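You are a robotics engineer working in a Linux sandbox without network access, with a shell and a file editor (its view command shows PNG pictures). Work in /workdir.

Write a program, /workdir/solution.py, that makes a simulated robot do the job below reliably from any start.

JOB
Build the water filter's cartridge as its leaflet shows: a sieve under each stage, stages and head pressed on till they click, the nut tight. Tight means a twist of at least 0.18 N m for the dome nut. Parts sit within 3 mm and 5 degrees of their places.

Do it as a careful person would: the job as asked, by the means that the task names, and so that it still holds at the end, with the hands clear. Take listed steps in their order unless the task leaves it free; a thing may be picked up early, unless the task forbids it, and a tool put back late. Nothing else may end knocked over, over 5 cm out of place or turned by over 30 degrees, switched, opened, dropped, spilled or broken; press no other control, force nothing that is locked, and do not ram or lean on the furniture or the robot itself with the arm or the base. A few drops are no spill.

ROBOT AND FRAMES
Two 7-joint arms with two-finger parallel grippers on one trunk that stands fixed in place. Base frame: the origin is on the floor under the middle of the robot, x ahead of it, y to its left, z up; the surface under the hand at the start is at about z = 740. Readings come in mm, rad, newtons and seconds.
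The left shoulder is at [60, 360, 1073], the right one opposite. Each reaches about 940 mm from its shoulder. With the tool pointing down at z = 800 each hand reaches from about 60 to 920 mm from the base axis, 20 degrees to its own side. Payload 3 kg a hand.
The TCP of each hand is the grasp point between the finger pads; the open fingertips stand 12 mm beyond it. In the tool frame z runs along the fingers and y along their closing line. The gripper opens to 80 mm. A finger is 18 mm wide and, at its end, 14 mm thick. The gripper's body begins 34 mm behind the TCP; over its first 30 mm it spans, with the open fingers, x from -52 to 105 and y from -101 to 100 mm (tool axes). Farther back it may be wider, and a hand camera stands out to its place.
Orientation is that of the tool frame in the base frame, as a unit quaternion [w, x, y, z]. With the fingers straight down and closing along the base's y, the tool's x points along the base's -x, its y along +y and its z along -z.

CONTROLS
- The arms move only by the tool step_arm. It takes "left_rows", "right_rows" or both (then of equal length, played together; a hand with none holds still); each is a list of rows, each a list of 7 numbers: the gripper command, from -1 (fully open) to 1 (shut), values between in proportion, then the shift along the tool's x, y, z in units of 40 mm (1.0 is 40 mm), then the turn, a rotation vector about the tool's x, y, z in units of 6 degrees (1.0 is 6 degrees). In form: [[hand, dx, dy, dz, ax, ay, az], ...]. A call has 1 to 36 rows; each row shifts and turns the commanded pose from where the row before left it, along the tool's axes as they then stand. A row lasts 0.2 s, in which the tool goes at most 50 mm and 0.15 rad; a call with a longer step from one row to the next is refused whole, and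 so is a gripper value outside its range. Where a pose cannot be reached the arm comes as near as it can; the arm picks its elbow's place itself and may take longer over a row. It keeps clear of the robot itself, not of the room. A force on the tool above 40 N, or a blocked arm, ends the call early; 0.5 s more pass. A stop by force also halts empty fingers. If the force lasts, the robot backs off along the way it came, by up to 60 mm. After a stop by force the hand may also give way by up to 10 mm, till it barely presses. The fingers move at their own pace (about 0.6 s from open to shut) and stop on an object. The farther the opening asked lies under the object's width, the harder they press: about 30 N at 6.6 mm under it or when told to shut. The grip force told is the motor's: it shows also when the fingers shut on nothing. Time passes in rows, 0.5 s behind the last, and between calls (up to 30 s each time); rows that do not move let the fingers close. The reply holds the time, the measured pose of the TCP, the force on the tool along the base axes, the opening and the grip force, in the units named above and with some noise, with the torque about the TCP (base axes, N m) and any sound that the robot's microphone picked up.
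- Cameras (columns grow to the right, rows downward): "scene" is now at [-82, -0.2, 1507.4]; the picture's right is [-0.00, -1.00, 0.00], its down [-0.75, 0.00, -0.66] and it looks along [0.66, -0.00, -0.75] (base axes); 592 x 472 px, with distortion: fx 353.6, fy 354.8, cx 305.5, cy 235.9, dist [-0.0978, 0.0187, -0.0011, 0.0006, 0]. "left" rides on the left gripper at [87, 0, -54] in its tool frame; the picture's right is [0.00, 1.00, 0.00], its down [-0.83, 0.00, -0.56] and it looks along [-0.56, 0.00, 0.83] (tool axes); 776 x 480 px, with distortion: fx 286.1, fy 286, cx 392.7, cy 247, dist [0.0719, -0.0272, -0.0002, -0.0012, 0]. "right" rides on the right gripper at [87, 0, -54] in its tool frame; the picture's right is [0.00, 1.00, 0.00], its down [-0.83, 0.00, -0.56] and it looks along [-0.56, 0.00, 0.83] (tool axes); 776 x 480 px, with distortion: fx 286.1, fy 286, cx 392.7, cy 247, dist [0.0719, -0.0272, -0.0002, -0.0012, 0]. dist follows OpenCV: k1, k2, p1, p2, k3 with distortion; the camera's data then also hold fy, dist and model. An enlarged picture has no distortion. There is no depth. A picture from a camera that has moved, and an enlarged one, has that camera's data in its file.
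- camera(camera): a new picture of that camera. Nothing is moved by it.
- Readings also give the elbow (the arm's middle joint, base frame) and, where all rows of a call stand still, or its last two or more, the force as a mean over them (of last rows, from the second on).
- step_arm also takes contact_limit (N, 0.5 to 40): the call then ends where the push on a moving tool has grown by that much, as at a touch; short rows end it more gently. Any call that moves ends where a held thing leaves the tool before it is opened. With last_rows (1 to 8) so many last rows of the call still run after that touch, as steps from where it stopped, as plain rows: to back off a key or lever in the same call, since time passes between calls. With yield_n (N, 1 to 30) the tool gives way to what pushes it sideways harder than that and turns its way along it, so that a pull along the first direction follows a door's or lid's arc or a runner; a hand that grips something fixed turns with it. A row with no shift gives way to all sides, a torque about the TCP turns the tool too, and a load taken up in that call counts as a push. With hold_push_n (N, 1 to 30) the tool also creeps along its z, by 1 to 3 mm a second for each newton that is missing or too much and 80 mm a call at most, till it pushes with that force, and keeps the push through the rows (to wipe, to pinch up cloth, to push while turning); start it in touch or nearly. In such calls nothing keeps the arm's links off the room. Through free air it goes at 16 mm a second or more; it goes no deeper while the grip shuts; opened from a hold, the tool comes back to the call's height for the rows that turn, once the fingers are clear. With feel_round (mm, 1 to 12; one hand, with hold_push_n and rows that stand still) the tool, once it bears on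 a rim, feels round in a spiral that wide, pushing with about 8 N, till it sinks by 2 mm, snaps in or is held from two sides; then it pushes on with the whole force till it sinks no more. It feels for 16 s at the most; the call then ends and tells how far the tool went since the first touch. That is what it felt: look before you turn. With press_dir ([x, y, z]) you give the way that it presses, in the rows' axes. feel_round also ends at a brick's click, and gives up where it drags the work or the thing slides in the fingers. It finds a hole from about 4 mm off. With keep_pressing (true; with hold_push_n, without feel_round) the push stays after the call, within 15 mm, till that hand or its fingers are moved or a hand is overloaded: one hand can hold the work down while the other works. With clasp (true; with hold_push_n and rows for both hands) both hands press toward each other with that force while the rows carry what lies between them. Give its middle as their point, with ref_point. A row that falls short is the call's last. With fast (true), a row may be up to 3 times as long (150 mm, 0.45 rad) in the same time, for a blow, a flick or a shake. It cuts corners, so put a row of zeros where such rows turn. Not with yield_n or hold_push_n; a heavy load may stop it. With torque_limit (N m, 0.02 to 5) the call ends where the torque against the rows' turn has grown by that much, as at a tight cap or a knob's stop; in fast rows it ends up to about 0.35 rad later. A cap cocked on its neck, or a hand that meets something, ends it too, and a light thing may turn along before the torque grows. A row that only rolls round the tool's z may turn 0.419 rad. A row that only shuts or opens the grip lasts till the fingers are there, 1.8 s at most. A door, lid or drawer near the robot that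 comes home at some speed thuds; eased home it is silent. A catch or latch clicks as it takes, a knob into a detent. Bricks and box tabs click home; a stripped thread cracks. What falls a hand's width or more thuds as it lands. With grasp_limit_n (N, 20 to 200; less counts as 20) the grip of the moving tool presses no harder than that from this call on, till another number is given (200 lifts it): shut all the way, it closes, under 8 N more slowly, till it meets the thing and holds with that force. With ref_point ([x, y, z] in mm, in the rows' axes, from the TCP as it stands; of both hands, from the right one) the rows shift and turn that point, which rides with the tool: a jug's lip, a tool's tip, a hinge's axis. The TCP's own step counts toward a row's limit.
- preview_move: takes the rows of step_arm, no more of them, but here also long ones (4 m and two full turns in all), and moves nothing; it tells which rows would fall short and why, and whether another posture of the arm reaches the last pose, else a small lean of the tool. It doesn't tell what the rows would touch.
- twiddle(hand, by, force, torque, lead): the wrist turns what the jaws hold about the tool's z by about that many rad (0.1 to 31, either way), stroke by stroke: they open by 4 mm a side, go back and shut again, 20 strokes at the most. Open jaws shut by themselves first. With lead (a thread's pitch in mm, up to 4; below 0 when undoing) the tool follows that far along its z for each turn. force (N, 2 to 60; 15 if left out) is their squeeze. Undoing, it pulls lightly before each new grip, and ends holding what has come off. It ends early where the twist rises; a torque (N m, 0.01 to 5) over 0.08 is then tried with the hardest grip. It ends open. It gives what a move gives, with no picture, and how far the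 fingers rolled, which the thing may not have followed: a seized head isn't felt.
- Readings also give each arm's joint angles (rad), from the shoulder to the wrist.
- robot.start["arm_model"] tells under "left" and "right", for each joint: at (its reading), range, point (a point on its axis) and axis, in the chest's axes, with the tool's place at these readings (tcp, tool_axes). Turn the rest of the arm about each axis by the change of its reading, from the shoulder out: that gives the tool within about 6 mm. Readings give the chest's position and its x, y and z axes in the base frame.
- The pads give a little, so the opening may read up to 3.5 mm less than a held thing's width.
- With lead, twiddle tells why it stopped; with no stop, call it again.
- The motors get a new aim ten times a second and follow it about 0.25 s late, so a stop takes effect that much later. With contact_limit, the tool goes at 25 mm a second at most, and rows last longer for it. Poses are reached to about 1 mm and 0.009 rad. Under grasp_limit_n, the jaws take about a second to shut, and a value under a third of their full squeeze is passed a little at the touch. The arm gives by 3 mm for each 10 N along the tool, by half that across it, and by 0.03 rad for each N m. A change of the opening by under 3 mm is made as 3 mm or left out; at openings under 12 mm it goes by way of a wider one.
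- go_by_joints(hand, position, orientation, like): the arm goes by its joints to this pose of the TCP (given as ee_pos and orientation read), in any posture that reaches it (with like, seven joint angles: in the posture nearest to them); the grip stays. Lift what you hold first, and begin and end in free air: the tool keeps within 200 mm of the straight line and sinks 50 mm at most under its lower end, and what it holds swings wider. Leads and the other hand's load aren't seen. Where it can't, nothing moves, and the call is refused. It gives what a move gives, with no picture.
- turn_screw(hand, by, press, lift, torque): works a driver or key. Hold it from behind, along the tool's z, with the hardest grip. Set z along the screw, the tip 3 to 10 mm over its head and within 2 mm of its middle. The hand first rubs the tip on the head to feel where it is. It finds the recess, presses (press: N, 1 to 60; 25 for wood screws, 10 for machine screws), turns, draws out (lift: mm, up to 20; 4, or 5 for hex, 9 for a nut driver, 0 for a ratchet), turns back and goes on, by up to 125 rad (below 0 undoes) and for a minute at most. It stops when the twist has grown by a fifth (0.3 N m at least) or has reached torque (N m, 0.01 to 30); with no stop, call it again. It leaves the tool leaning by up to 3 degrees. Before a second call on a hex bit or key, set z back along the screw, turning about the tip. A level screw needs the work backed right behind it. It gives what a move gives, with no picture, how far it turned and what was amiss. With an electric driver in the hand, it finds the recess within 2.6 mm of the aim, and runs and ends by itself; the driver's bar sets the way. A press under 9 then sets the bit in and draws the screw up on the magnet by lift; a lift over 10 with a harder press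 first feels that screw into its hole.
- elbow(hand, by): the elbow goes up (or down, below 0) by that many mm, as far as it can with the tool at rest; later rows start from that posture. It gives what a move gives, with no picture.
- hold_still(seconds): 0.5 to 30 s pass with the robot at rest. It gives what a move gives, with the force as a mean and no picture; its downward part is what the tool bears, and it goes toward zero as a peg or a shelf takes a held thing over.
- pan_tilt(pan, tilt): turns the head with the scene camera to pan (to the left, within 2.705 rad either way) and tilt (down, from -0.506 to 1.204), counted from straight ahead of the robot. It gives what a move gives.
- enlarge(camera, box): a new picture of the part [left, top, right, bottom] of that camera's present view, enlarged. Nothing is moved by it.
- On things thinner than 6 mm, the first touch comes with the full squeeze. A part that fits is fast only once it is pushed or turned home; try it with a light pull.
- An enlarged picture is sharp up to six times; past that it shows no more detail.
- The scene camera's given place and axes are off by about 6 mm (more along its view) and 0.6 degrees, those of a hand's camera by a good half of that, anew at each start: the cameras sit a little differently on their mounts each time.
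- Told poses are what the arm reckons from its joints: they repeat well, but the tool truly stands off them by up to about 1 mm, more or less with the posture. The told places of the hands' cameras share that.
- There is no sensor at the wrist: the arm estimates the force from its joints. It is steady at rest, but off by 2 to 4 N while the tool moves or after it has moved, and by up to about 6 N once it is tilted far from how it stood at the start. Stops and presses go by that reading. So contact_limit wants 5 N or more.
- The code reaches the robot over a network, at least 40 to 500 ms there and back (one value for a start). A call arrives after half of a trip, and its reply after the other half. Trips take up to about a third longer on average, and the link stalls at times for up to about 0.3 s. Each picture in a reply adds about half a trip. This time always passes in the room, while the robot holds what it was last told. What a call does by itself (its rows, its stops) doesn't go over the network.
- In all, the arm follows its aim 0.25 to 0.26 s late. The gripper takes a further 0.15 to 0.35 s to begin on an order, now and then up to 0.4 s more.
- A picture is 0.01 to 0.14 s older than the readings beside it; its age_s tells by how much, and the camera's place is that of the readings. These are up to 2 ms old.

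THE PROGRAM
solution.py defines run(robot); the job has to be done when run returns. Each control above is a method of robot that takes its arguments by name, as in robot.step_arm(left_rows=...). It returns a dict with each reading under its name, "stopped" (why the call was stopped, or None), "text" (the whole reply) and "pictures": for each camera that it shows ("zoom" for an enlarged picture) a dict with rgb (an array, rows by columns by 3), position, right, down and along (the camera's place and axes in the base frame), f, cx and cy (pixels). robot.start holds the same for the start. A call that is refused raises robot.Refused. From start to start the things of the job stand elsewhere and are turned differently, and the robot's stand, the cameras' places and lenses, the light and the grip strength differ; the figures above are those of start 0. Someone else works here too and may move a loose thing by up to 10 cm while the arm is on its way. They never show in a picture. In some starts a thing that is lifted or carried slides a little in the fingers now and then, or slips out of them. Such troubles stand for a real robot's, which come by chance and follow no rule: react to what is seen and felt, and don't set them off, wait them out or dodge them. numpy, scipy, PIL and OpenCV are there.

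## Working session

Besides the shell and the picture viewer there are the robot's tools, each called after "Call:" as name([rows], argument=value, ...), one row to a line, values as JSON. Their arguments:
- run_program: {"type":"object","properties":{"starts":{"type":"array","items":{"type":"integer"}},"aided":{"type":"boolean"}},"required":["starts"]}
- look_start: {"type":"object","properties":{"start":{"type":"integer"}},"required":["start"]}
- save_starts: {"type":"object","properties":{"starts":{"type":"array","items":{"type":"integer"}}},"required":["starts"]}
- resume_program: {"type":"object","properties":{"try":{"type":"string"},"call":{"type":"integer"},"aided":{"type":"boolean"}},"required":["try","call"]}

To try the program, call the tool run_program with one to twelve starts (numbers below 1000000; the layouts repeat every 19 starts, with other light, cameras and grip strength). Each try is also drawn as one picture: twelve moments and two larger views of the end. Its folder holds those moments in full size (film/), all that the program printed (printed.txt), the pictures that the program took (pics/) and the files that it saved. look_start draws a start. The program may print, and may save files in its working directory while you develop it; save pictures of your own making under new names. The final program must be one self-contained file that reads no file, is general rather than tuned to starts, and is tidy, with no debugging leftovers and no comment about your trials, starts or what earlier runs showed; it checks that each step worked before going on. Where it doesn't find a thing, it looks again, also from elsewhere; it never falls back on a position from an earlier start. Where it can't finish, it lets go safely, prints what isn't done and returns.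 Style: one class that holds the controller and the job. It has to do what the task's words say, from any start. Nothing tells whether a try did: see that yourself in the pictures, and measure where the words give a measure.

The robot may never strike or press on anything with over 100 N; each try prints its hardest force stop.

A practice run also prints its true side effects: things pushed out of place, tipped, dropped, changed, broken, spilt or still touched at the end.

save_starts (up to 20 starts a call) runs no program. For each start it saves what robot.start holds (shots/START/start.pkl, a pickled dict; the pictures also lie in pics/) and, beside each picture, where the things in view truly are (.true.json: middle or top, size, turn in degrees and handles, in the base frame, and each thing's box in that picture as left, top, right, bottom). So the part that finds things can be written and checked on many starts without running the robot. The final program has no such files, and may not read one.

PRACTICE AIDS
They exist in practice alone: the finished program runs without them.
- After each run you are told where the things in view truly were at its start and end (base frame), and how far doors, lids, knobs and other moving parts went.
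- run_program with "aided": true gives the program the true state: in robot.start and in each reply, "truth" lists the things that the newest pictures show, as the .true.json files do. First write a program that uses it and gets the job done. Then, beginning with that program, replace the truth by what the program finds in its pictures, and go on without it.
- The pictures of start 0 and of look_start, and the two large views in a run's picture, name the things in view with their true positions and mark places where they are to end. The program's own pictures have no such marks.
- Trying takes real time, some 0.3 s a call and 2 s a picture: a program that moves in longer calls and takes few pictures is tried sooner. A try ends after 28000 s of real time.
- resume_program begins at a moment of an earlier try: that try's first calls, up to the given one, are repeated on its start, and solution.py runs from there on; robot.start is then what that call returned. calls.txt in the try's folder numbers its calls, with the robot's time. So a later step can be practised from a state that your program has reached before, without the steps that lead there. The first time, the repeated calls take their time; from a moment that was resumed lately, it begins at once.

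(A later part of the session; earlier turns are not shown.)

```bash
cd /workdir && cat src/f_job.py | sed -n 1,420p
```

```text
# ---------------------------------------------------------------- the job

class CartridgeBuilder:
    """Drives the robot through the job. A step that goes wrong raises RuntimeError and is tried anew."""

    def __init__(self, robot):
        self.robot, self.now = robot, robot.start
        self.arms = {hand: arm_from(robot.start, hand) for hand in HANDS}
        self.aim = {hand: self.tool(hand) for hand in HANDS}
        self.opening = dict.fromkeys(HANDS, 80)
        self.held = dict.fromkeys(HANDS)
        self.mount = {hand: np.eye(4) for hand in HANDS}
        self.cameras = {}
        self.rest = {}
        for hand, arm in self.arms.items():
            camera = as_view(robot.start["pictures"][hand], np.eye(4))
            self.cameras[hand] = Record(at=np.linalg.inv(self.tool(hand)) @ camera.told, f=camera.f,
                                        cx=camera.cx, cy=camera.cy, size=np.array(camera.rgb.shape[1::-1]))
            home, easy = pose([400, arm.side * 450, 1100], DOWN), np.array([0, 0, 0, 2, 0, 1.1, 0])
            self.rest[hand] = Record(tool=home, joints=follow(arm, easy, path([forward(arm, easy)[0], home], 40, .2))[-1])
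        self.table = self.board = None
        self.leaflets, self.stands, self.tower, self.loose = [], [], [], []
        self.tower_lost = True
        self.tried = []
        self.clicks = 0

    # ------------------------------------------------------------ controls

    def call(self, control, **arguments):
        reply = getattr(self.robot, control)(**arguments)
        if "left_ee_pos" in reply:
            self.now = reply
        self.clicks += str(reply.get("heard")).count("snap")
        return reply

    def tool(self, hand):
        w, x, y, z = self.now[hand + "_orientation"]
        return pose(self.now[hand + "_ee_pos"], Rotation.from_quat([x, y, z, w]).as_matrix())

    def joints(self, hand):
        return np.array(self.now[hand + "_joint angles"], float)

    def width(self, hand):
        return self.now[hand + "_grip_width"]

    def off(self, hand, goal):
        """How far the tool is from a pose, in mm; a turn counts as much as it does 300 mm away."""
        step = step_between(self.tool(hand), goal)
        return max(np.linalg.norm(step[:3]), 300 * np.linalg.norm(step[3:]))

    def move(self, hand, *stops, stride=40, bend=.14, **limits):
        """Takes the tool along straight lines. Tells whether it stopped short."""
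        poses = [self.aim[hand]] + path([self.aim[hand], *stops], stride, bend)
        units = np.r_[[40] * 3, [np.radians(6)] * 3]
        fingers_at = 1 - min(self.opening[hand], 80) / 40
        rows = [[fingers_at, *(step_between(a, b) / units).tolist()] for a, b in zip(poses, poses[1:])]
        for first in range(0, len(rows), 36):
            stopped = self.call("step_arm", **{hand + "_rows": rows[first:first + 36]}, **limits)["stopped"]
            self.aim[hand] = poses[min(first + 36, len(rows))]
            if not stopped and not limits and self.off(hand, self.aim[hand]) > 12:
                self.call("hold_still", seconds=1)  # a slow joint may still be on its way
            if stopped and "row's line" in stopped:
                way = unit((poses[-1] - poses[0])[:3, 3])
                self.aim[hand] = pose(way * (way @ (self.tool(hand) - self.aim[hand])[:3, 3])) @ self.aim[hand]
                return True
            if stopped or self.off(hand, self.aim[hand]) > (30 if limits else 20):
                self.aim[hand] = self.tool(hand)
                return True
        return False

    def holds(self, hand):
        return bool(self.held[hand]) and self.width(hand) > 2

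    def glide(self, hand, *stops, **options):
        """A move that has to arrive, with what the hand holds."""
        short = self.move(hand, *stops, **options)
        if short and not self.now["stopped"] and self.off(hand, stops[-1]) < 60:
            short = self.move(hand, stops[-1], **options)
        if self.held[hand] and not self.holds(hand):
            raise RuntimeError(f"the {self.held[hand].kind} left the hand")
        if short and np.linalg.norm((self.tool(hand) - stops[-1])[:3, 3]) > 3:
            raise RuntimeError(f"the {hand} arm was stopped on its way")

    def settle(self, hand, goal, within=.5, **options):
        """Goes to a pose in free air, and takes up what the arm has drifted by on its long ways."""
        for _ in range(5):
            self.glide(hand, goal, **options)
            miss = (self.tool(hand) - goal)[:3, 3]
            if np.linalg.norm(miss * (1, 1, .4)) < within:
                return
            self.aim[hand] = pose(.8 * miss) @ self.aim[hand]

    def grip(self, hand, opening):
        self.opening[hand] = opening
        self.move(hand, self.aim[hand])

    def let_go(self, hand, opening):
        self.held[hand] = None
        self.grip(hand, opening)

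    # ------------------------------------------------------------ the room, and ways through it

    def ground(self):
        table = ((-2000, -2000, -200), (2000, 2000, 0)), pose(TABLE * Z)
        return [table, self.board, *self.stands] if self.board else [table]

    def floor(self, points):
        """The height of the table or the board under points."""
        if not self.board:
            return np.full(len(points), BOARD)
        box, frame = self.board
        return np.where(distance(box, local(frame, points) * (1, 1, 0)) <= 0, BOARD, TABLE)

    def on_tower(self, part):
        return np.linalg.norm((part.frame - self.tower[0].frame)[:2, 3]) < 55

    def support(self, part):
        """The height of what a part lies on, as a function like floor."""
        lowest = place(part.frame, shape(part.kind).hull)[:, 2].min()
        return (lambda points: lowest) if self.on_tower(part) else self.floor

    def things(self, without=()):
        return [(part.kind, part.frame) for part in self.tower + self.loose if all(part is not p for p in without)]

    def forget(self, part):
        self.loose = [other for other in self.loose if other is not part]

    def hand_solids(self, hand):
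        return [(box, self.tool(hand)) for box in fingers(self.width(hand)) + HAND_BODY]

    def arm_solids(self, hand):
        balls = zip(LINK_RADII, map(pose, links(self.arms[hand], self.joints(hand))))
        return self.hand_solids(hand) + list(balls)

    def room(self, hand, poses, opening, track=None, touched=(), load=None, spare=0):
        """At each pose: how much room is left round the hand, its load and, with a track, the arm.
        The hand may come right up to the touched parts; from other things it keeps spare mm more."""
        points, keep = hand_points(round(opening))
        if load:
            hull = place(load.frame, shape(load.kind).hull)
            points, keep = np.vstack([points, hull]), np.r_[keep, np.full(len(hull), 4)]
        points, bare = np.array([place(tool, points) for tool in poses]), 0 * keep
        others = self.things(touched) + self.leaflets
        if track:
            points = np.hstack([points, [links(self.arms[hand], joints) for joints in track]])
            keep, bare = (np.r_[room, np.add(LINK_RADII, 8)] for room in (keep, bare))
            others += self.arm_solids(OTHER[hand])
        return np.min([clearance(self.ground(), points, keep), clearance(others, points, keep + spare),
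                       clearance([(part.kind, part.frame) for part in touched], points, bare)], 0)

    def bearing(self, hand, point):
        return heading_of(point[:3] - self.arms[hand].points[0])

    def neutral(self, hand, point):
        """The tool pointing down at a point, with the wrist in the middle of its range."""
        return pose(point, turn(Z, self.bearing(hand, point) - 30 * self.arms[hand].side) @ DOWN)

    def works(self, hand, stops, opening, joints=None, **how):
        """The joint angles on the way from stop to stop, for an arm that has come to the first from its
        rest or with these angles; None where it cannot go that way."""
        if self.room(hand, stops[:2], opening, **how).min() < 0:
            return None
        if joints is None:
            start = self.rest[hand]
            middle = self.neutral(hand, (start.tool[:3, 3] + stops[0][:3, 3]) / 2)
            track = follow(self.arms[hand], start.joints, path([start.tool, middle, stops[0]], 90, .3))
            if not track:
                return None
            joints = track[-1]
        poses = stops[:1] + path(stops, 15, .3)
        track = follow(self.arms[hand], joints, poses)
        return track if track and self.room(hand, poses, opening, track, **how).min() >= 0 else None

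    def ways(self, hand, goal, joints):
        """Lists of stops that lead to a goal with about these joint angles, the shortest first."""
        start, now, chance = self.tool(hand), self.joints(hand), np.random.default_rng(0)
        top = max(start[2, 3], goal[2, 3])
        ways = [[goal]] + [[raised(end, top + more - end[2, 3]) for end in (start, goal)] + [goal] for more in (0, 70)]
        swing = [forward(self.arms[hand], now + share * (joints - now))[0] for share in (1 / 3, 2 / 3)]
        for size in np.linspace(20, 220, 120):
            first, last = (raised(backed(end, chance.uniform(0, 60)), chance.uniform(0, size)) for end in (start, goal))
            shifts = size * chance.normal((-.2, 0, .4), .4) + size * chance.normal(0, .2, (2, 3))
            ways.append([first, *(pose(shift) @ stop for shift, stop in zip(shifts, swing)), last, goal])
        return ways[:3] + sorted(ways[3:], key=lambda way: len(path([start] + way, 30, .2)))

    def travel(self, hand, choices, opening=None, **how):
        """Goes by a clear way to the first stop of one of the choices, such that its other stops can
        follow. Gives that choice."""
        arm, start, load = self.arms[hand], self.tool(hand), self.held[hand]
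        opening = self.width(hand) if opening is None else opening
        ends = ((stops, track) for stops in choices if (track := self.works(hand, stops, opening, **how)))
        for stops, (joints, *_) in islice(ends, 6):
            for spare, way in product((12, 0), self.ways(hand, stops[0], joints)):
                poses = [start] + path([start] + way, 25, .2)
                track = follow(arm, self.joints(hand), poses)
                if not track or not self.works(hand, stops, opening, track[-1], **how):
                    continue
                room = self.room(hand, poses, opening, track, load=load, spare=spare)
                if room.min() >= min(0, room[0] - .5, room[-1] - .5):
                    self.opening[hand] = self.opening[hand] if load else opening
                    self.glide(hand, *np.repeat(way, 2, axis=0)[:-1], stride=30 if load else 45)
                    return stops
        raise RuntimeError(f"there is no clear way for the {hand} arm")

    def at_rest(self, hand):
        return np.linalg.norm((self.tool(hand) - self.rest[hand].tool)[:3, 3]) < 15

    def park(self, hand):
        rest = self.rest[hand]
        if not self.at_rest(hand):
            self.travel(hand, [[rest.tool]])
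        if abs(self.joints(hand) - rest.joints).max() > .15:
            self.call("go_by_joints", hand=hand, position=rest.tool[:3, 3].tolist(), orientation=[0, 0, 1, 0],
                      like=rest.joints.tolist())
            self.aim[hand] = self.tool(hand)

    # ------------------------------------------------------------ looking

    def look(self, hand, point=None, reach=0, without=()):
        """A picture of all that the hand's camera sees, or of what lies within reach of a point."""
        camera = self.cameras[hand]
        camera.frame = self.tool(hand) @ camera.at @ self.mount[hand]
        middle, half = camera.size / 2, camera.size / 2
        if point is not None:
            rim = pixels(camera, point + surface(int(reach)))
            half = half * np.clip(np.max(np.ptp(rim, axis=0) / camera.size), 1 / 6, 1)
            middle = np.clip((rim.min(0) + rim.max(0)) / 2, half, camera.size - half)
        box = np.r_[middle - half, middle + half].round().astype(int).tolist()
        picture = self.call("enlarge", camera=hand, box=box)["pictures"]["zoom"]
        view = as_view(picture, self.mount[hand], None if point is None else camera.cast)
        camera.cast = view.cast if point is None else camera.cast
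        view.hand, view.blockers = hand, self.hand_solids(hand)[:6]
        cover(view, view.blockers + self.leaflets + self.things(without))
        return view

    def overview(self, without):
        """A wide picture from each hand."""
        views = [self.look(hand, without=without) for hand in HANDS]
        for view in views:
            cover(view, self.arm_solids(OTHER[view.hand]) + self.hand_solids(view.hand)[:7])
        return views

    def lookouts(self, without):
        """Overviews of the table from one place after another."""
        middle = self.board[1][1, 3] if self.board else -30
        for x, y, lean in ((600, 240, 20), (690, 170, 20), (480, 330, 15), (640, 400, 5)):
            for hand, arm in self.arms.items():
                spots = [np.array([x - back, middle + arm.side * (y + back), 1150]) for back in range(0, 150, 20)]
                self.travel(hand, ([pose(spot, turn(Y, lean) @ DOWN)] for spot in spots), 80)
            yield self.overview(without)

    def map_table(self, views):
        self.table = find_table(views)
        self.board = find_board(views, self.table)
        self.leaflets = [find_leaflet(views, self.board, side) for side in (1, -1)]
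        for view in views:
            cover(view, self.leaflets)

    def find_tower(self):
        """Finds the cage with what is built on it. Gives each hand's picture of it from afar."""
        for views in self.lookouts(self.tower + self.loose):
            self.map_table(views)
            for _ in range(3):
                _, point, wide = strongest_spot(views, self.table, "purple", 35)
                cage = recognise(self.look(wide.hand, point, 105, self.tower + self.loose), "cage", point, self.floor)
                foot = cage.frame[:3, 3] * (1, 1, 0) + BOARD * Z
                self.tower = self.tower or [Record(kind="cage", frame=pose(foot))]
                self.shift_tower(foot - self.tower[0].frame[:3, 3])
                if cage.mark > FAIR * .7 and self.fit_tower(wide.hand):
                    return {hand: self.look(hand, foot + 50 * Z, 85, self.tower) for hand in HANDS}
                cover(wide, [(45, pose(point))])
        raise RuntimeError("the cage is not in sight")

    def calibrate(self, hand, far_view):
        """Learns how the hand's camera really sits, from pictures of the cage in all parts of its view."""
        top, views = place(self.tower[0].frame, 55 * Z), [far_view]
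        bearing = self.bearing(hand, top)
        for heading, seen_at in ((-70, (20, -80, 135)), (0, (0, 0, 105)), (70, (20, 80, 135))):
            rotations = [turn(Z, bearing) @ turn(Y, lean) @ turn(Z, heading) @ DOWN for lean in (0, -15, -30, -45)]
            self.travel(hand, ([pose(top, rotation) @ pose(np.negative(seen_at))] for rotation in rotations), 80)
            views.append(self.look(hand, top, 78, self.tower))
        error, cage, share = fit_mount(views, pose(top * (1, 1, 0) + BOARD * Z))
        if share < .5:
            raise RuntimeError(f"the {hand} camera's pictures of the cage do not agree")
        self.mount[hand], self.tower[0].frame = error, cage

    def missing(self):
        kinds = ["cage"] + ORDER
        for part in self.tower + self.loose:
            kinds.remove(part.kind)
        return kinds

    def hunt(self, views, colour, size, kinds):
        """Enlarges one patch of a colour after another, till the missing parts of these kinds are found."""
        misses = 0
        while misses < 5 and (wanted := [kind for kind in kinds if kind in self.missing()]):
            amount, point, wide = strongest_spot(views, self.table, colour, size)
            if amount < .04:
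                return
            view, finds = self.look(wide.hand, point, max(shape(kind).reach for kind in wanted) + 25), []
            seen = colours_at(view, window(view, point, 40, 2).points)
            for kind in sorted(wanted, key=lambda kind: -seen[STAGES.get(kind, "white")].sum()):
                finds.append(recognise(view, kind, point, self.floor))
                if finds[-1].mark > SURE:
                    break
            best = max(finds, key=lambda find: find.mark)
            if best.mark > FAIR:
                if best.kind != "seal" and abs(gap_under(best.kind, best.frame, self.floor)) < 6:
                    best.frame = grounded(view, best.kind, best.frame, self.floor)
                self.loose.append(best)
                for view in views:
                    cover(view, [(best.kind, best.frame)], 3)
            else:
                misses += 1
                cover(wide, [(int(size + 14), pose(point))])

    def drop_gone(self, views):
        """Forgets the loose parts that are no longer where they were."""
        for part in self.loose:
            seeing = [view for view in views if shows(view, place(part.frame, shape(part.kind).middle))]
            if seeing and max(likeness(view, part.kind, part.frame) for view in seeing) < .35:
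                self.forget(part)

    def survey(self, needed):
        """Finds the parts that are missing, from further places till the needed ones are among them."""
        for views in self.lookouts(self.loose):
            self.drop_gone(views)
            for view in views:
                cover(view, self.things(), 3)
            self.hunt(views, "purple", 15, [*STAGES, "head"])
            self.hunt(views, "blue", 9, ["seal"])
            self.hunt(views, "white", 12, ["sieve", "dome"])
            self.hunt(views, "white", 7, ["nut"])
            if all(needed.count(kind) <= sum(part.kind == kind for part in self.loose) for kind in needed):
                break
        for hand in HANDS:
            self.park(hand)

    def take_stock(self, needed):
        self.drop_gone(self.overview(self.loose))
        if self.missing():
            self.survey(needed)

    def inspect(self, hand, part, slack=14):
        """Measures a loose part from close by till it shows twice in one place, or else forgets it."""
        model = shape(part.kind)
        for slack in (slack, 14, 14, 14, 14):
            middle = place(part.frame, model.middle)
            view = self.look(hand, middle, model.reach + slack, [part] + self.tower)
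            found = recognise(view, part.kind, middle, self.support(part), slack, [part.frame])
            if found.mark < FAIR:
                break
            part.frame = levelled(view, found)
            if np.linalg.norm(place(part.frame, model.middle) - middle) < 4:
                return
        self.forget(part)
        raise RuntimeError(f"the {part.kind} is not where it was")

    def see_load(self, hand):
        """Measures how the part sits in the fingers, where it may have slid or swung."""
        part, tool = self.held[hand], self.tool(hand)
        model, expected = shape(part.kind), tool @ part.frame
        view = self.look(hand, place(expected, model.middle), model.reach + 12)
        view.known[:] = 0
        cover(view, view.blockers)
        axis = unit(part.frame[:3, 2] * (1, 0, 1))
        centred = pose(part.frame[:3, 3] * (1, 0, 1), np.stack([np.cross(Y, axis), Y, axis], 1))
        guesses = [tool @ pose([x, 0, z], turn(Y, swung)) @ centred for swung in (0, -14, 14, -30, 30, -48, 48)
                   for z in (0, 5, -5, 10) for x in (0, -5, 5)]

        def belief(frame):
            return np.exp(-.5 * (max(abs(local(tool, frame[:3, 3])[1]) - 1.5, 0) / 2) ** 2)

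        squashes = (.89, .93, 1) if part.kind == "seal" else (1,)  # rubber gives along the picture's width
        views = [Record(**dict(vars(view), frame=view.frame @ np.diag([squash, 1, 1, 1]))) for squash in squashes]
        finds = [(view, confirm(view, part.kind, guesses, "X", belief)) for view in views]
        view, found = max(finds, key=lambda find: find[1].mark - .01 * abs((find[1].frame - expected)[2, 3]))
        if found.mark < .35:
            raise RuntimeError(f"the {part.kind} does not show in the hand")
        part.frame = np.linalg.inv(tool) @ levelled(view, found, expected[:3, 2])

    def shift_tower(self, shift):
        for part in self.tower:
            part.frame = pose(shift) @ part.frame

    def fit_tower(self, hand):
        """Measures where the cartridge stands, by its topmost parts. Tells whether they showed there."""
        top = [part for part in self.tower if part.kind not in ("sieve", "seal", "nut")][-2:]
        middle = place(top[-1].frame, shape(top[-1].kind).middle + 10 * Z)
        view = self.look(hand, middle, shape(top[-1].kind).reach + 14, self.tower)
        if self.held[hand]:
            view.blockers.append((self.held[hand].kind, self.load_pose(hand)))
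        finds = []
        for start in [0 * X] + [3 * turn(Z, heading) @ X for heading in range(0, 360, 60)]:
            shift, share = fit_stack(view, [(part.kind, pose(start) @ part.frame) for part in top])
            finds.append((share, start + shift))
        share, shift = max(finds, key=lambda find: find[0])
        self.tower_lost = share < FAIR
        if not self.tower_lost:
            self.shift_tower(shift)
        return not self.tower_lost

    def see_tower(self, hand):
        if not self.fit_tower(hand):
            raise RuntimeError("the cartridge is not where it was")

    # ------------------------------------------------------------ choosing a grip

    def fitted(self, kind):
        return next(part for part in self.tower if part.kind == kind)

    def seat(self, kind):
        """The pose in which a part is to end, and how high above it the part begins to go in or on."""
        if kind in ON_STUD:
            return pose(self.fitted("head").frame[:3, 3] + ON_STUD[kind] * Z), shape("head").height - ON_STUD[kind]
        below = [part for part in self.tower if part.kind != "sieve"][-1]
        depth = 14.8 if kind == "sieve" else 10.3
        return pose(below.frame[:3, 3] + (shape(below.kind).height - depth) * Z), depth
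```

```bash
cd /workdir && cat src/f_job.py | sed -n 420,900p
```

```text
        return pose(below.frame[:3, 3] + (shape(below.kind).height - depth) * Z), depth

    def headings(self, hand, point, in_hand):
        """The upright attitudes of a held part, those first that leave the wrist most at ease."""
        closing = heading_of(in_hand[1, :3]) - 90
        return [turn(Z, self.bearing(hand, point) + offset - closing) for offset in EASY_FIRST]

    def fittings(self, hand, kind, in_hand):
        """Ways onto the cartridge: the tool's poses high over the place, at the mouth and at the end."""
        seat, depth = self.seat(kind)
        for rotation in self.headings(hand, seat[:3, 3], in_hand):
            turns = (90, 0, -90, -100) if kind == "nut" else (0,)
            tools = [pose(seat[:3, 3], turn(Z, degrees) @ rotation) @ np.linalg.inv(in_hand) for degrees in turns]
            ends = [raised(tool, 20 if kind == "seal" else 1) for tool in tools]
            yield [raised(tools[0], depth + 45), raised(tools[0], depth), *ends]

    def spots(self, part):
        """Free and level places within reach of both hands."""
        x, y = np.mgrid[420:600:30, -210:211:30].reshape(2, -1)
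        points = np.stack([x, y + self.tower[0].frame[1, 3] / 2, 0 * x], 1)
        points[:, 2] = self.floor(points)
        rims = points[:, None] + ring(50, 0, 20)[0]
        level = np.ptp(self.floor(rims.reshape(-1, 3)).reshape(len(points), -1), axis=1) == 0
        inside = [cv2.pointPolygonTest(self.table, tuple(point[:2]), True) for point in points]
        free = np.minimum(clearance(self.things([part]) + self.stands, points[:, None] + 15 * Z), inside).clip(0, 110)
        merit = free + points[:, 2] - .1 * np.linalg.norm(points - part.frame[:3, 3], axis=1)
        return [points[i] for i in np.argsort(-merit) if level[i] and free[i] > 55][:3]

    def set_downs(self, hand, kind, in_hand, opening, spots, tilt):
        """Ways to set a held part down with so much tilt left: the tool's poses over the place, at the
        place, and drawn back."""
        model, (points, keep) = shape(kind), hand_points(round(opening))
        lean = heading_of(in_hand[[2, 0], 2] * (-1, 1))
        for spot in spots:
            for tool in self.attitudes_at(hand, spot, [lean - np.copysign(tilt, lean)], EASY_FIRST[::3]):
                tool = pose(spot - place(tool @ in_hand, model.middle)) @ tool
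                part_low = place(tool @ in_hand, model.hull)[:, 2].min() - spot[2]
                lift = max(-part_low, spot[2] + np.max(keep + .5 - place(tool, points)[:, 2]))
                if part_low + lift < 8:
                    tool = raised(tool, lift)
                    yield [raised(tool, 40), tool, backed(tool, 45)]

    def options(self, part, grips):
        """The ways for either hand to take a part by one of these grips, the handiest first."""
        frame, options = squared(part.kind, part.frame), []
        for grip in grips:
            tool = tool_on(frame, grip, self.floor)
            for hand in HANDS if tool is not None else ():
                apart = [step_between(old.tool, tool) for old in self.tried if old.hand == hand]
                if any(np.linalg.norm(step[:3]) < 10 and np.linalg.norm(step[3:]) < .2 for step in apart):
                    continue
                twist = abs(wrapped(heading_of(tool[:3, 1]) - 90 - self.bearing(hand, frame[:3, 3])))
                far = sum(np.linalg.norm(at[:3, 3] - self.arms[hand].points[0]) for at in (frame, self.tower[0].frame))
                cost = angle(tool[:3, 2], -Z) / 2 + abs(grip.lean) + twist / 8 + far / 10 + 40 * abs(tool[2, 1])
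                cost += 60 * sum(np.linalg.norm(step[3:]) < .7 for step in apart)
                options.append(Record(hand=hand, grip=grip, tool=tool, cost=cost, in_hand=np.linalg.inv(tool) @ frame))
        return sorted(options, key=lambda option: option.cost)

    def plan(self, part, resorts=RESORTS):
        """The hand and the grip for a part, by the first of the resorts that serves; None if none does."""
        spots, touched = self.spots(part), [part] + self.tower * int(self.on_tower(part))
        placeable = {}

        def can_place(option, tilt):
            hand, grip = option.hand, option.grip
            key = hand, *option.in_hand[:3, 2].round(1), round(grip.width), tilt
            if key not in placeable:
                ways = (self.fittings(hand, part.kind, option.in_hand) if tilt is None else
                        self.set_downs(hand, part.kind, option.in_hand, grip.width + 10, spots, tilt))
                near = [part] + self.tower * (tilt is None)
                placeable[key] = any(self.works(hand, way, grip.width + 6, touched=near) for way in ways)
            return placeable[key]

        for grips, play, spare, tilts in resorts:
            options = self.options(part, grips(part.kind, squared(part.kind, part.frame), play))
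            reachable = {}
            for tilt, (i, option) in product(tilts, enumerate(options)):
                if tilt is None and not option.grip.final:
                    continue
                if i not in reachable:
                    reachable[i] = self.works(option.hand, fetching(option.tool), option.grip.opening,
                                              touched=touched, spare=spare)
                if reachable[i] and can_place(option, tilt):
                    option.tilt, option.how = tilt, dict(touched=touched, spare=min(spare, 0))
                    return option
        return None

    # ------------------------------------------------------------ handling

    def pick(self, part, resorts=RESORTS):
        """Takes a loose part and lifts it. Gives the plan that it was taken by."""
        for _ in range(4):
            plan = self.plan(part, resorts)
            if not plan:
                self.forget(part)
                raise RuntimeError(f"no hand can take the {part.kind}")
            self.tried.append(plan)
            hand, grip, planned = plan.hand, plan.grip, squared(part.kind, part.frame)
            self.park(OTHER[hand])
            self.travel(hand, [fetching(plan.tool)], grip.opening, **plan.how)
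            self.inspect(hand, part)
            frame = alike(part.kind, part.frame, planned)
            tool = tool_on(frame, grip, self.floor)
            shift = np.linalg.norm(frame[:3, 3] - planned[:3, 3])
            if shift > 8 or unlike(part.kind, frame, planned) > 10:
                self.tried.pop()
            elif tool is not None and self.works(hand, fetching(tool), grip.opening, self.joints(hand), **plan.how):
                break
        else:
            raise RuntimeError(f"the {part.kind} does not lie still")
        self.settle(hand, backed(tool, 35), 1)
        self.glide(hand, tool, stride=5, contact_limit=9)
        self.grip(hand, 0)
        if not grip.least < self.width(hand) < grip.width + 3:
            raise RuntimeError(f"the fingers did not close on the {part.kind}")
        self.forget(part)
        self.held[hand] = Record(kind=part.kind, frame=np.linalg.inv(self.tool(hand)) @ frame, width=self.width(hand))
        self.glide(hand, raised(self.aim[hand], 8), raised(self.aim[hand], 50), stride=12)
        self.tried.pop()
        return plan

    def set_down(self, hand):
        """Stands the held part on a free place, as upright as the hand allows."""
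        part = self.held[hand]
        opening = min(part.width + 14, 80)
        spots = self.spots(Record(frame=self.tool(hand)))
        ways = (way for tilt in range(0, 181, 5)
                for way in self.set_downs(hand, part.kind, part.frame, opening - 4, spots, tilt))
        _, place_at, _ = self.travel(hand, ways, opening - 4)
        self.move(hand, place_at, stride=5, contact_limit=7)
        frame = self.load_pose(hand)
        self.let_go(hand, opening)
        self.glide(hand, backed(self.aim[hand], 60), stride=15)
        frame[:3, :3] = swing(frame[:3, 2], Z) @ frame[:3, :3]
        part.frame = raised(frame, -gap_under(part.kind, frame, self.floor))
        self.loose.append(part)
        over = place(part.frame, (shape(part.kind).height + 60) * Z)
        self.travel(hand, ([tool] for tool in self.attitudes_at(hand, over, (0, -20), EASY_FIRST)), 70)
        self.inspect(hand, part, 32)

    def next_part(self, kind):
        """Of the loose parts of a kind that are easy to take, the one nearest to the cartridge."""
        parts = sorted((part for part in self.loose if part.kind == kind),
                       key=lambda part: np.linalg.norm((part.frame - self.tower[0].frame)[:2, 3]))
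        if not parts:
            raise RuntimeError(f"the {kind} is not in sight")
        return next((part for part in parts if self.plan(part, EASY)), parts[0])

    def fetch(self, kind):
        """Gets a part into a hand that can take it onto the cartridge. Gives that hand."""
        for _ in range(6):
            self.take_stock([kind])
            plan = self.pick(self.next_part(kind))
            if plan.tilt is None:
                return plan.hand
            self.set_down(plan.hand)
            self.park(plan.hand)
        raise RuntimeError(f"the {kind} does not stand up")

    def load_pose(self, hand):
        return self.tool(hand) @ self.held[hand].frame

    def sink(self, hand, depth, force, stride=2):
        """Goes straight down by depth mm, or till the push has grown by force."""
        self.move(hand, raised(self.aim[hand], -depth), stride=stride, contact_limit=force)

    def line_up(self, hand):
        """Brings the held part upright and just over the mouth of its place. Gives the place."""
        part = self.held[hand]
        for _ in range(2):
            self.travel(hand, self.fittings(hand, part.kind, part.frame), touched=self.tower)
            if part.kind == "nut":
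                self.hold_head(OTHER[hand])
            self.see_tower(hand)
            self.see_load(hand)
            if angle(self.load_pose(hand)[:3, 2], Z) < 6:
                break
        (seat, depth), now = self.seat(part.kind), self.load_pose(hand)
        goal = pose(seat[:3, 3] + (depth + 2.5) * Z, swing(now[:3, 2], Z) @ now[:3, :3]) @ np.linalg.inv(part.frame)
        self.settle(hand, raised(goal, 12), 1.5, stride=15)
        self.settle(hand, goal, stride=3, contact_limit=7)
        return seat

    def above(self, hand, seat):
        """How high the held part still is above its place."""
        return self.load_pose(hand)[2, 3] - seat[2, 3]

    def enter(self, hand, force, down_to, within):
        """Lowers the held part toward a height over its place, till it meets a force. It has to get
        within so many mm of the place. Gives the place."""
        for _ in range(3):
            seat, over = self.line_up(hand), self.aim[hand]
            self.sink(hand, self.above(hand, seat) - down_to, force)
            if self.holds(hand) and self.above(hand, seat) < within:
                return seat
            self.glide(hand, raised(over, 20), stride=10)
        raise RuntimeError(f"the {self.held[hand].kind} does not go in")

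    def is_seated(self, hand, kind):
        """Looks whether a part sits in its place."""
        model, (seat, _) = shape(kind), self.seat(kind)
        view = self.look(hand, place(seat, model.middle), model.reach + 12, self.tower)
        view.blockers += [(part.kind, part.frame) for part in self.tower if part.kind != kind][-1:]
        found = confirm(view, kind, [seat] + [pose(2 * way) @ seat for way in (X, -X, Y, -Y)])
        frame = levelled(view, found)
        miss = frame[:3, 3] - seat[:3, 3]
        return found.mark > .35 and max(np.hypot(*miss[:2]), abs(miss[2])) < 2.8 and angle(frame[:3, 2], Z) < 4.5

    def nearer_hand(self):
        """Leaves the cartridge to the hand that is nearer to it. Gives that hand."""
        hand = min(HANDS, key=lambda hand: np.linalg.norm(self.tower[0].frame[:3, 3] - self.arms[hand].points[0]))
        self.park(OTHER[hand])
        return hand

    def attitudes_at(self, hand, point, leans, offsets):
        """Poses of the tool at a point: leaned by so much, and turned by so much to the hand's own side."""
        bearing, side = self.bearing(hand, point), self.arms[hand].side
        return (pose(point, turn(Z, bearing + side * offset) @ turn(Y, lean) @ DOWN)
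                for lean in leans for offset in offsets)

    def check_top(self, kind):
        """Looks whether a part has come to lie on the cartridge. Tells whether it is fitted."""
        hand, model, (seat, depth) = self.nearer_hand(), shape(kind), self.seat(kind)
        over = place(seat, max(depth + 30, model.height + 40) * Z)
        tools = self.attitudes_at(hand, over, (0, -20), (0, -25, 25, -50, 50))
        self.travel(hand, ([raised(tool, more)] for tool in tools for more in (0, 30)), 60)
        self.see_tower(hand)
        seat, _ = self.seat(kind)
        if kind in ("sieve", "dome", "seal") and self.is_seated(hand, kind):
            self.tower.append(Record(kind=kind, frame=seat))
            return True
        finds = []
        for guess in (raised(seat, height) for height in np.linspace(0, depth, int(depth / 15) + 2)):
            middle, floor = place(guess, model.middle), self.support(Record(kind=kind, frame=guess))
            view = self.look(hand, middle, model.reach + 25, self.tower)
            finds.append(recognise(view, kind, middle, floor, 20, [guess]))
        best = max(finds, key=lambda find: find.mark)
        if best.mark > FAIR and self.on_tower(best):
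            self.loose.append(best)
        self.park(hand)
        return False

    def push_down(self, hand):
        """Pushes the seal down the stud, with a finger lying flat on it at each side."""
        seat, depth = self.seat("seal")
        ends = self.attitudes_at(hand, place(seat, 15 * Z), [-86], EASY_FIRST)
        start, _ = self.travel(hand, ([raised(end, depth + 4), raised(end, 1)] for end in ends), 20, touched=self.tower)
        self.settle(hand, start)
        self.sink(hand, depth + 25, 28, 3)
        self.glide(hand, start, stride=10)

    def hold_head(self, hand):
        """Takes the head's cap from the side, so that it cannot turn with the nut."""
        if self.opening[hand] == 0:
            return
        cap = place(self.fitted("head").frame, 17 * Z)
        holds = self.attitudes_at(hand, cap, (-88, -75), (-30, -45, -15, -60, 0, -75, 15, 30))
        _, hold = self.travel(hand, ([backed(hold, 75), hold] for hold in holds), 80, touched=self.tower)
        self.see_tower(hand)
        hold[:3, 3] = place(self.fitted("head").frame, 17 * Z)
        self.settle(hand, backed(hold, 50), 2)
        self.settle(hand, hold, stride=5, contact_limit=9)
        self.grip(hand, 0)
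        if not 52 < self.width(hand) < 61:
            raise RuntimeError("the fingers did not close on the head")

    def twist(self, hand):
        """The torque that the hand puts on the nut, as both arms feel it. Only its changes can be trusted."""
        return (self.now[hand + "_moment"][2] - self.now[OTHER[hand] + "_moment"][2]) / 2

    def turn_nut(self, hand, degrees, bend):
        """Turns the gripped nut down its thread, or till the torque has grown. Tells whether it has."""
        axis = self.seat("nut")[0][:3, 3]
        stops = [pose(axis - PITCH * a / 360 * Z, turn(Z, -a)) @ pose(-axis) @ self.aim[hand]
                 for a in np.linspace(0, degrees, int(np.radians(degrees) / bend) + 2)[1:]]
        return self.move(hand, *stops, bend=bend, torque_limit=TIGHT + .05)

    def see_nut(self, hand):
        """Measures how far down the stud the nut is, and how its wings stand."""
        nut, (seat, depth) = self.fitted("nut"), self.seat("nut")
        view = self.look(hand, place(nut.frame, 10 * Z), 34, self.tower)
        foot = np.r_[seat[:2, 3], nut.frame[2, 3]]
        guesses = [pose(foot + z * Z, turn(Z, lag) @ nut.frame[:3, :3])
                   for z in (-.5, -2.5, 1.5) for lag in sorted(range(-72, 97, 12), key=abs)]
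        found = confirm(view, "nut", guesses, "xXY")
        if found.mark < .35 or np.linalg.norm((found.frame - seat)[:2, 3]) > 3:
            raise RuntimeError("the nut does not show on the stud")
        nut.frame = pose(np.r_[foot[:2], found.frame[2, 3]], found.frame[:3, :3])
        return nut.frame[2, 3] - seat[2, 3]

    # ------------------------------------------------------------ the steps

    def get_bearings(self):
        far_views = self.find_tower()
        for hand in HANDS:
            self.park(OTHER[hand])
            self.calibrate(hand, far_views[hand])
        self.park(HANDS[-1])
        self.map_table(next(self.lookouts(self.loose)))
        self.survey(ORDER)
        self.stands = [(SEAL_STAND, pose(part.frame[:3, 3], self.board[1][:3, :3]))
                       for part in self.loose if part.kind == "seal"]

    def lay_out(self):
        """Moves to free places the parts that would be hard to get at once the cartridge has grown."""
        self.take_stock([])
        later = copy(self)
        later.tower = list(self.tower)
        for kind in ORDER:
            if any(part.kind == kind for part in later.loose):
                part = later.next_part(kind)
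                if not later.plan(part, EASY) and self.plan(part, ASIDE):
                    self.set_down(self.pick(part, ASIDE).hand)
                    self.clear_hands()
                later.forget(part)
            later.tower.append(Record(kind=kind, frame=later.seat(kind)[0]))

    def lay_in(self, kind):
        """Lays a sieve into the top socket, or the dome over the stud."""
        hand = self.fetch(kind)
        seat = self.enter(hand, 7, -3, 3)
        self.let_go(hand, 18 if kind == "sieve" else 78)
        self.glide(hand, raised(self.aim[hand], 55), stride=12)
        if not self.is_seated(hand, kind):
            raise RuntimeError(f"the {kind} does not sit in its place")
        self.tower.append(Record(kind=kind, frame=seat))

    def press_on(self, kind):
        """Presses a stage or the head into the top socket till it clicks."""
        hand, clicks = self.fetch(kind), self.clicks
        seat = self.enter(hand, 9, -4, 5)
        for force in (26, 32, 36):
            if self.clicks == clicks:
                self.sink(hand, 30, force, 1.5)
        if self.clicks == clicks:
            raise RuntimeError(f"the {kind} did not click")
        self.tower.append(Record(kind=kind, frame=seat))
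        self.let_go(hand, min(self.width(hand) + 24, 80))

    def slip_on(self, kind):
        """Slips the seal over the stud, unless it hangs there already, and pushes it down to the head."""
        hanging = [part for part in self.loose if part.kind == kind and self.on_tower(part)]
        if hanging:
            self.forget(hanging[0])
        else:
            hand = self.fetch(kind)
            self.enter(hand, 24, 22, 46)
            self.let_go(hand, 60)
            self.glide(hand, raised(self.aim[hand], 55), stride=12)
        self.push_down(self.nearer_hand())
        if not self.check_top(kind):
            raise RuntimeError("the seal does not lie on the head")

    def start_nut(self, kind):
        """Sets the nut on the stud and turns it till the thread holds it against a light pull."""
        hand = self.fetch(kind)
        for _ in range(3):
            self.line_up(hand)
            self.sink(hand, 6.5, 6, 1)
            self.turn_nut(hand, 180, .25)
            before = self.tool(hand)[2, 3]
            level = raised(self.aim[hand], before - self.aim[hand][2, 3])
            self.move(hand, raised(level, 4.5), stride=1.5)
            if self.holds(hand) and self.tool(hand)[2, 3] - before < 2.2:
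                self.move(hand, level)
                self.tower.append(Record(kind=kind, frame=self.load_pose(hand), hand=hand))
                return self.let_go(hand, 52)
            self.glide(hand, raised(self.aim[hand], 25), stride=10)
        raise RuntimeError("the nut does not take the thread")

    def tighten(self):
        """Runs the nut down by half turns, till it is tight on the dome."""
        hand = self.fitted("nut").hand
        if self.at_rest(hand):
            self.travel(hand, self.fittings(hand, "nut", pose(13.5 * Z, DOWN)), 52, touched=self.tower)
            self.hold_head(OTHER[hand])
            self.see_tower(hand)
        for _ in range(20):
            near = self.see_nut(hand) < 2.2
            if self.stroke(hand, self.regrip_nut(hand), near) > TIGHT - .06 and near:
                return
        raise RuntimeError("the nut does not get tight")

    def stroke(self, hand, degrees, gently):
        """Turns the nut so far or till it is tight, and lets go. Gives the torque that ended then."""
        slack, end = self.twist(hand), heading_of(self.tool(hand)[:3, 0]) - degrees
        self.turn_nut(hand, degrees, .12 if gently else .3)
        for _ in range(30):
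            to_go = wrapped(heading_of(self.tool(hand)[:3, 0]) - end - 90) + 90
            if to_go < 6 or self.twist(hand) - slack > TIGHT:
                break
            self.turn_nut(hand, 6 if gently else to_go, .2)
        self.fitted("nut").frame[:3, :3] = turn(Z, heading_of(self.tool(hand)[:3, 0]))
        twist = self.twist(hand)
        self.grip(hand, 52)
        return twist - self.twist(hand)

    def regrip_nut(self, hand):
        """Turns the open hand back and takes the nut by its hub. Gives how far the wrist can then turn it."""
        nut, now = self.fitted("nut").frame, self.aim[hand]
        ahead = (heading_of(nut[:3, 0]) - heading_of(now[:3, 0])) % 180

        def turned(start, end):
            return [pose(nut[:3, 3] + 13.5 * Z, turn(Z, heading_of(now[:3, 0]) + 180 + a) @ DOWN)
                    for a in np.linspace(start, end, 4)]

        for degrees, back in product((180, 150, 120, 90), (ahead + 180, ahead, ahead - 180)):
            poses = path([now, *turned(0, back), *turned(back, back - degrees)], 30, .2)
            if follow(self.arms[hand], self.joints(hand), poses):
                self.glide(hand, *turned(0, back), bend=.3)
                self.settle(hand, self.aim[hand], 1.2)
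                self.grip(hand, 0)
                if not 15 < self.width(hand) < 22:
                    raise RuntimeError("the fingers did not close on the nut")
                return degrees
        raise RuntimeError("the wrist cannot turn the nut")

    # ------------------------------------------------------------ the whole job

    def clear_hands(self):
        """Sets down what the hands still hold, and takes them away from the work."""
        for hand in sorted(HANDS, key=lambda hand: self.tool(hand)[2, 2]):
            if self.holds(hand):
                self.move(hand, raised(self.aim[hand], 25), stride=10)
                self.set_down(hand)
            elif not self.at_rest(hand):
                if self.opening[hand] == 0:
                    self.let_go(hand, min(self.width(hand) + 22, 80))
                self.draw_back(hand)
            self.park(hand)

    def draw_back(self, hand):
        """Draws the fingers out from around a part, the way that leaves them most room."""
        tool = self.tool(hand)
        if self.room(hand, [tool], self.width(hand))[0] < 25:
            ends = [backed(tool, 60), raised(tool, 60)]
            end = max(ends, key=lambda end: self.room(hand, path([tool, end], 5, 1), self.width(hand)).clip(None, 4).sum())
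            self.move(hand, pose((end - tool)[:3, 3]) @ self.aim[hand], stride=15)

    def persist(self, step, *kind):
        """Does a step, and after a setback takes stock and tries again. Tells whether it got done."""
        self.tried, count = [], len(self.tower)
        for attempt in range(8):
            try:
                if attempt or step != self.tighten:
                    self.clear_hands()
                if self.tower_lost and step != self.get_bearings:
                    self.find_tower()
                    self.clear_hands()
                if kind and (len(self.tower) > count or attempt and kind[0] in self.missing() and self.check_top(*kind)):
                    return True
                step(*kind)
                return True
            except (RuntimeError, self.robot.Refused) as setback:
                print(f"Setback: {setback}.")
        return False

    def build(self):
        ways = {"sieve": self.lay_in, "dome": self.lay_in, "seal": self.slip_on, "nut": self.start_nut}
        steps = [("finding the parts", self.get_bearings), ("laying the parts out", self.lay_out),
                 *((f"fitting the {kind}", ways.get(kind, self.press_on), kind) for kind in ORDER),
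                 ("tightening the nut", self.tighten)]
        steps = steps[self.skip:]
        while steps and self.persist(*steps[0][1:]):
            del steps[0]
        if not self.persist(self.clear_hands):
            steps.append(("clearing the hands",))
        print("Not done: " + ", ".join(step[0] for step in steps) if steps else "The cartridge is built.")

    skip = 0


def run(robot):
    CartridgeBuilder(robot).build()
```

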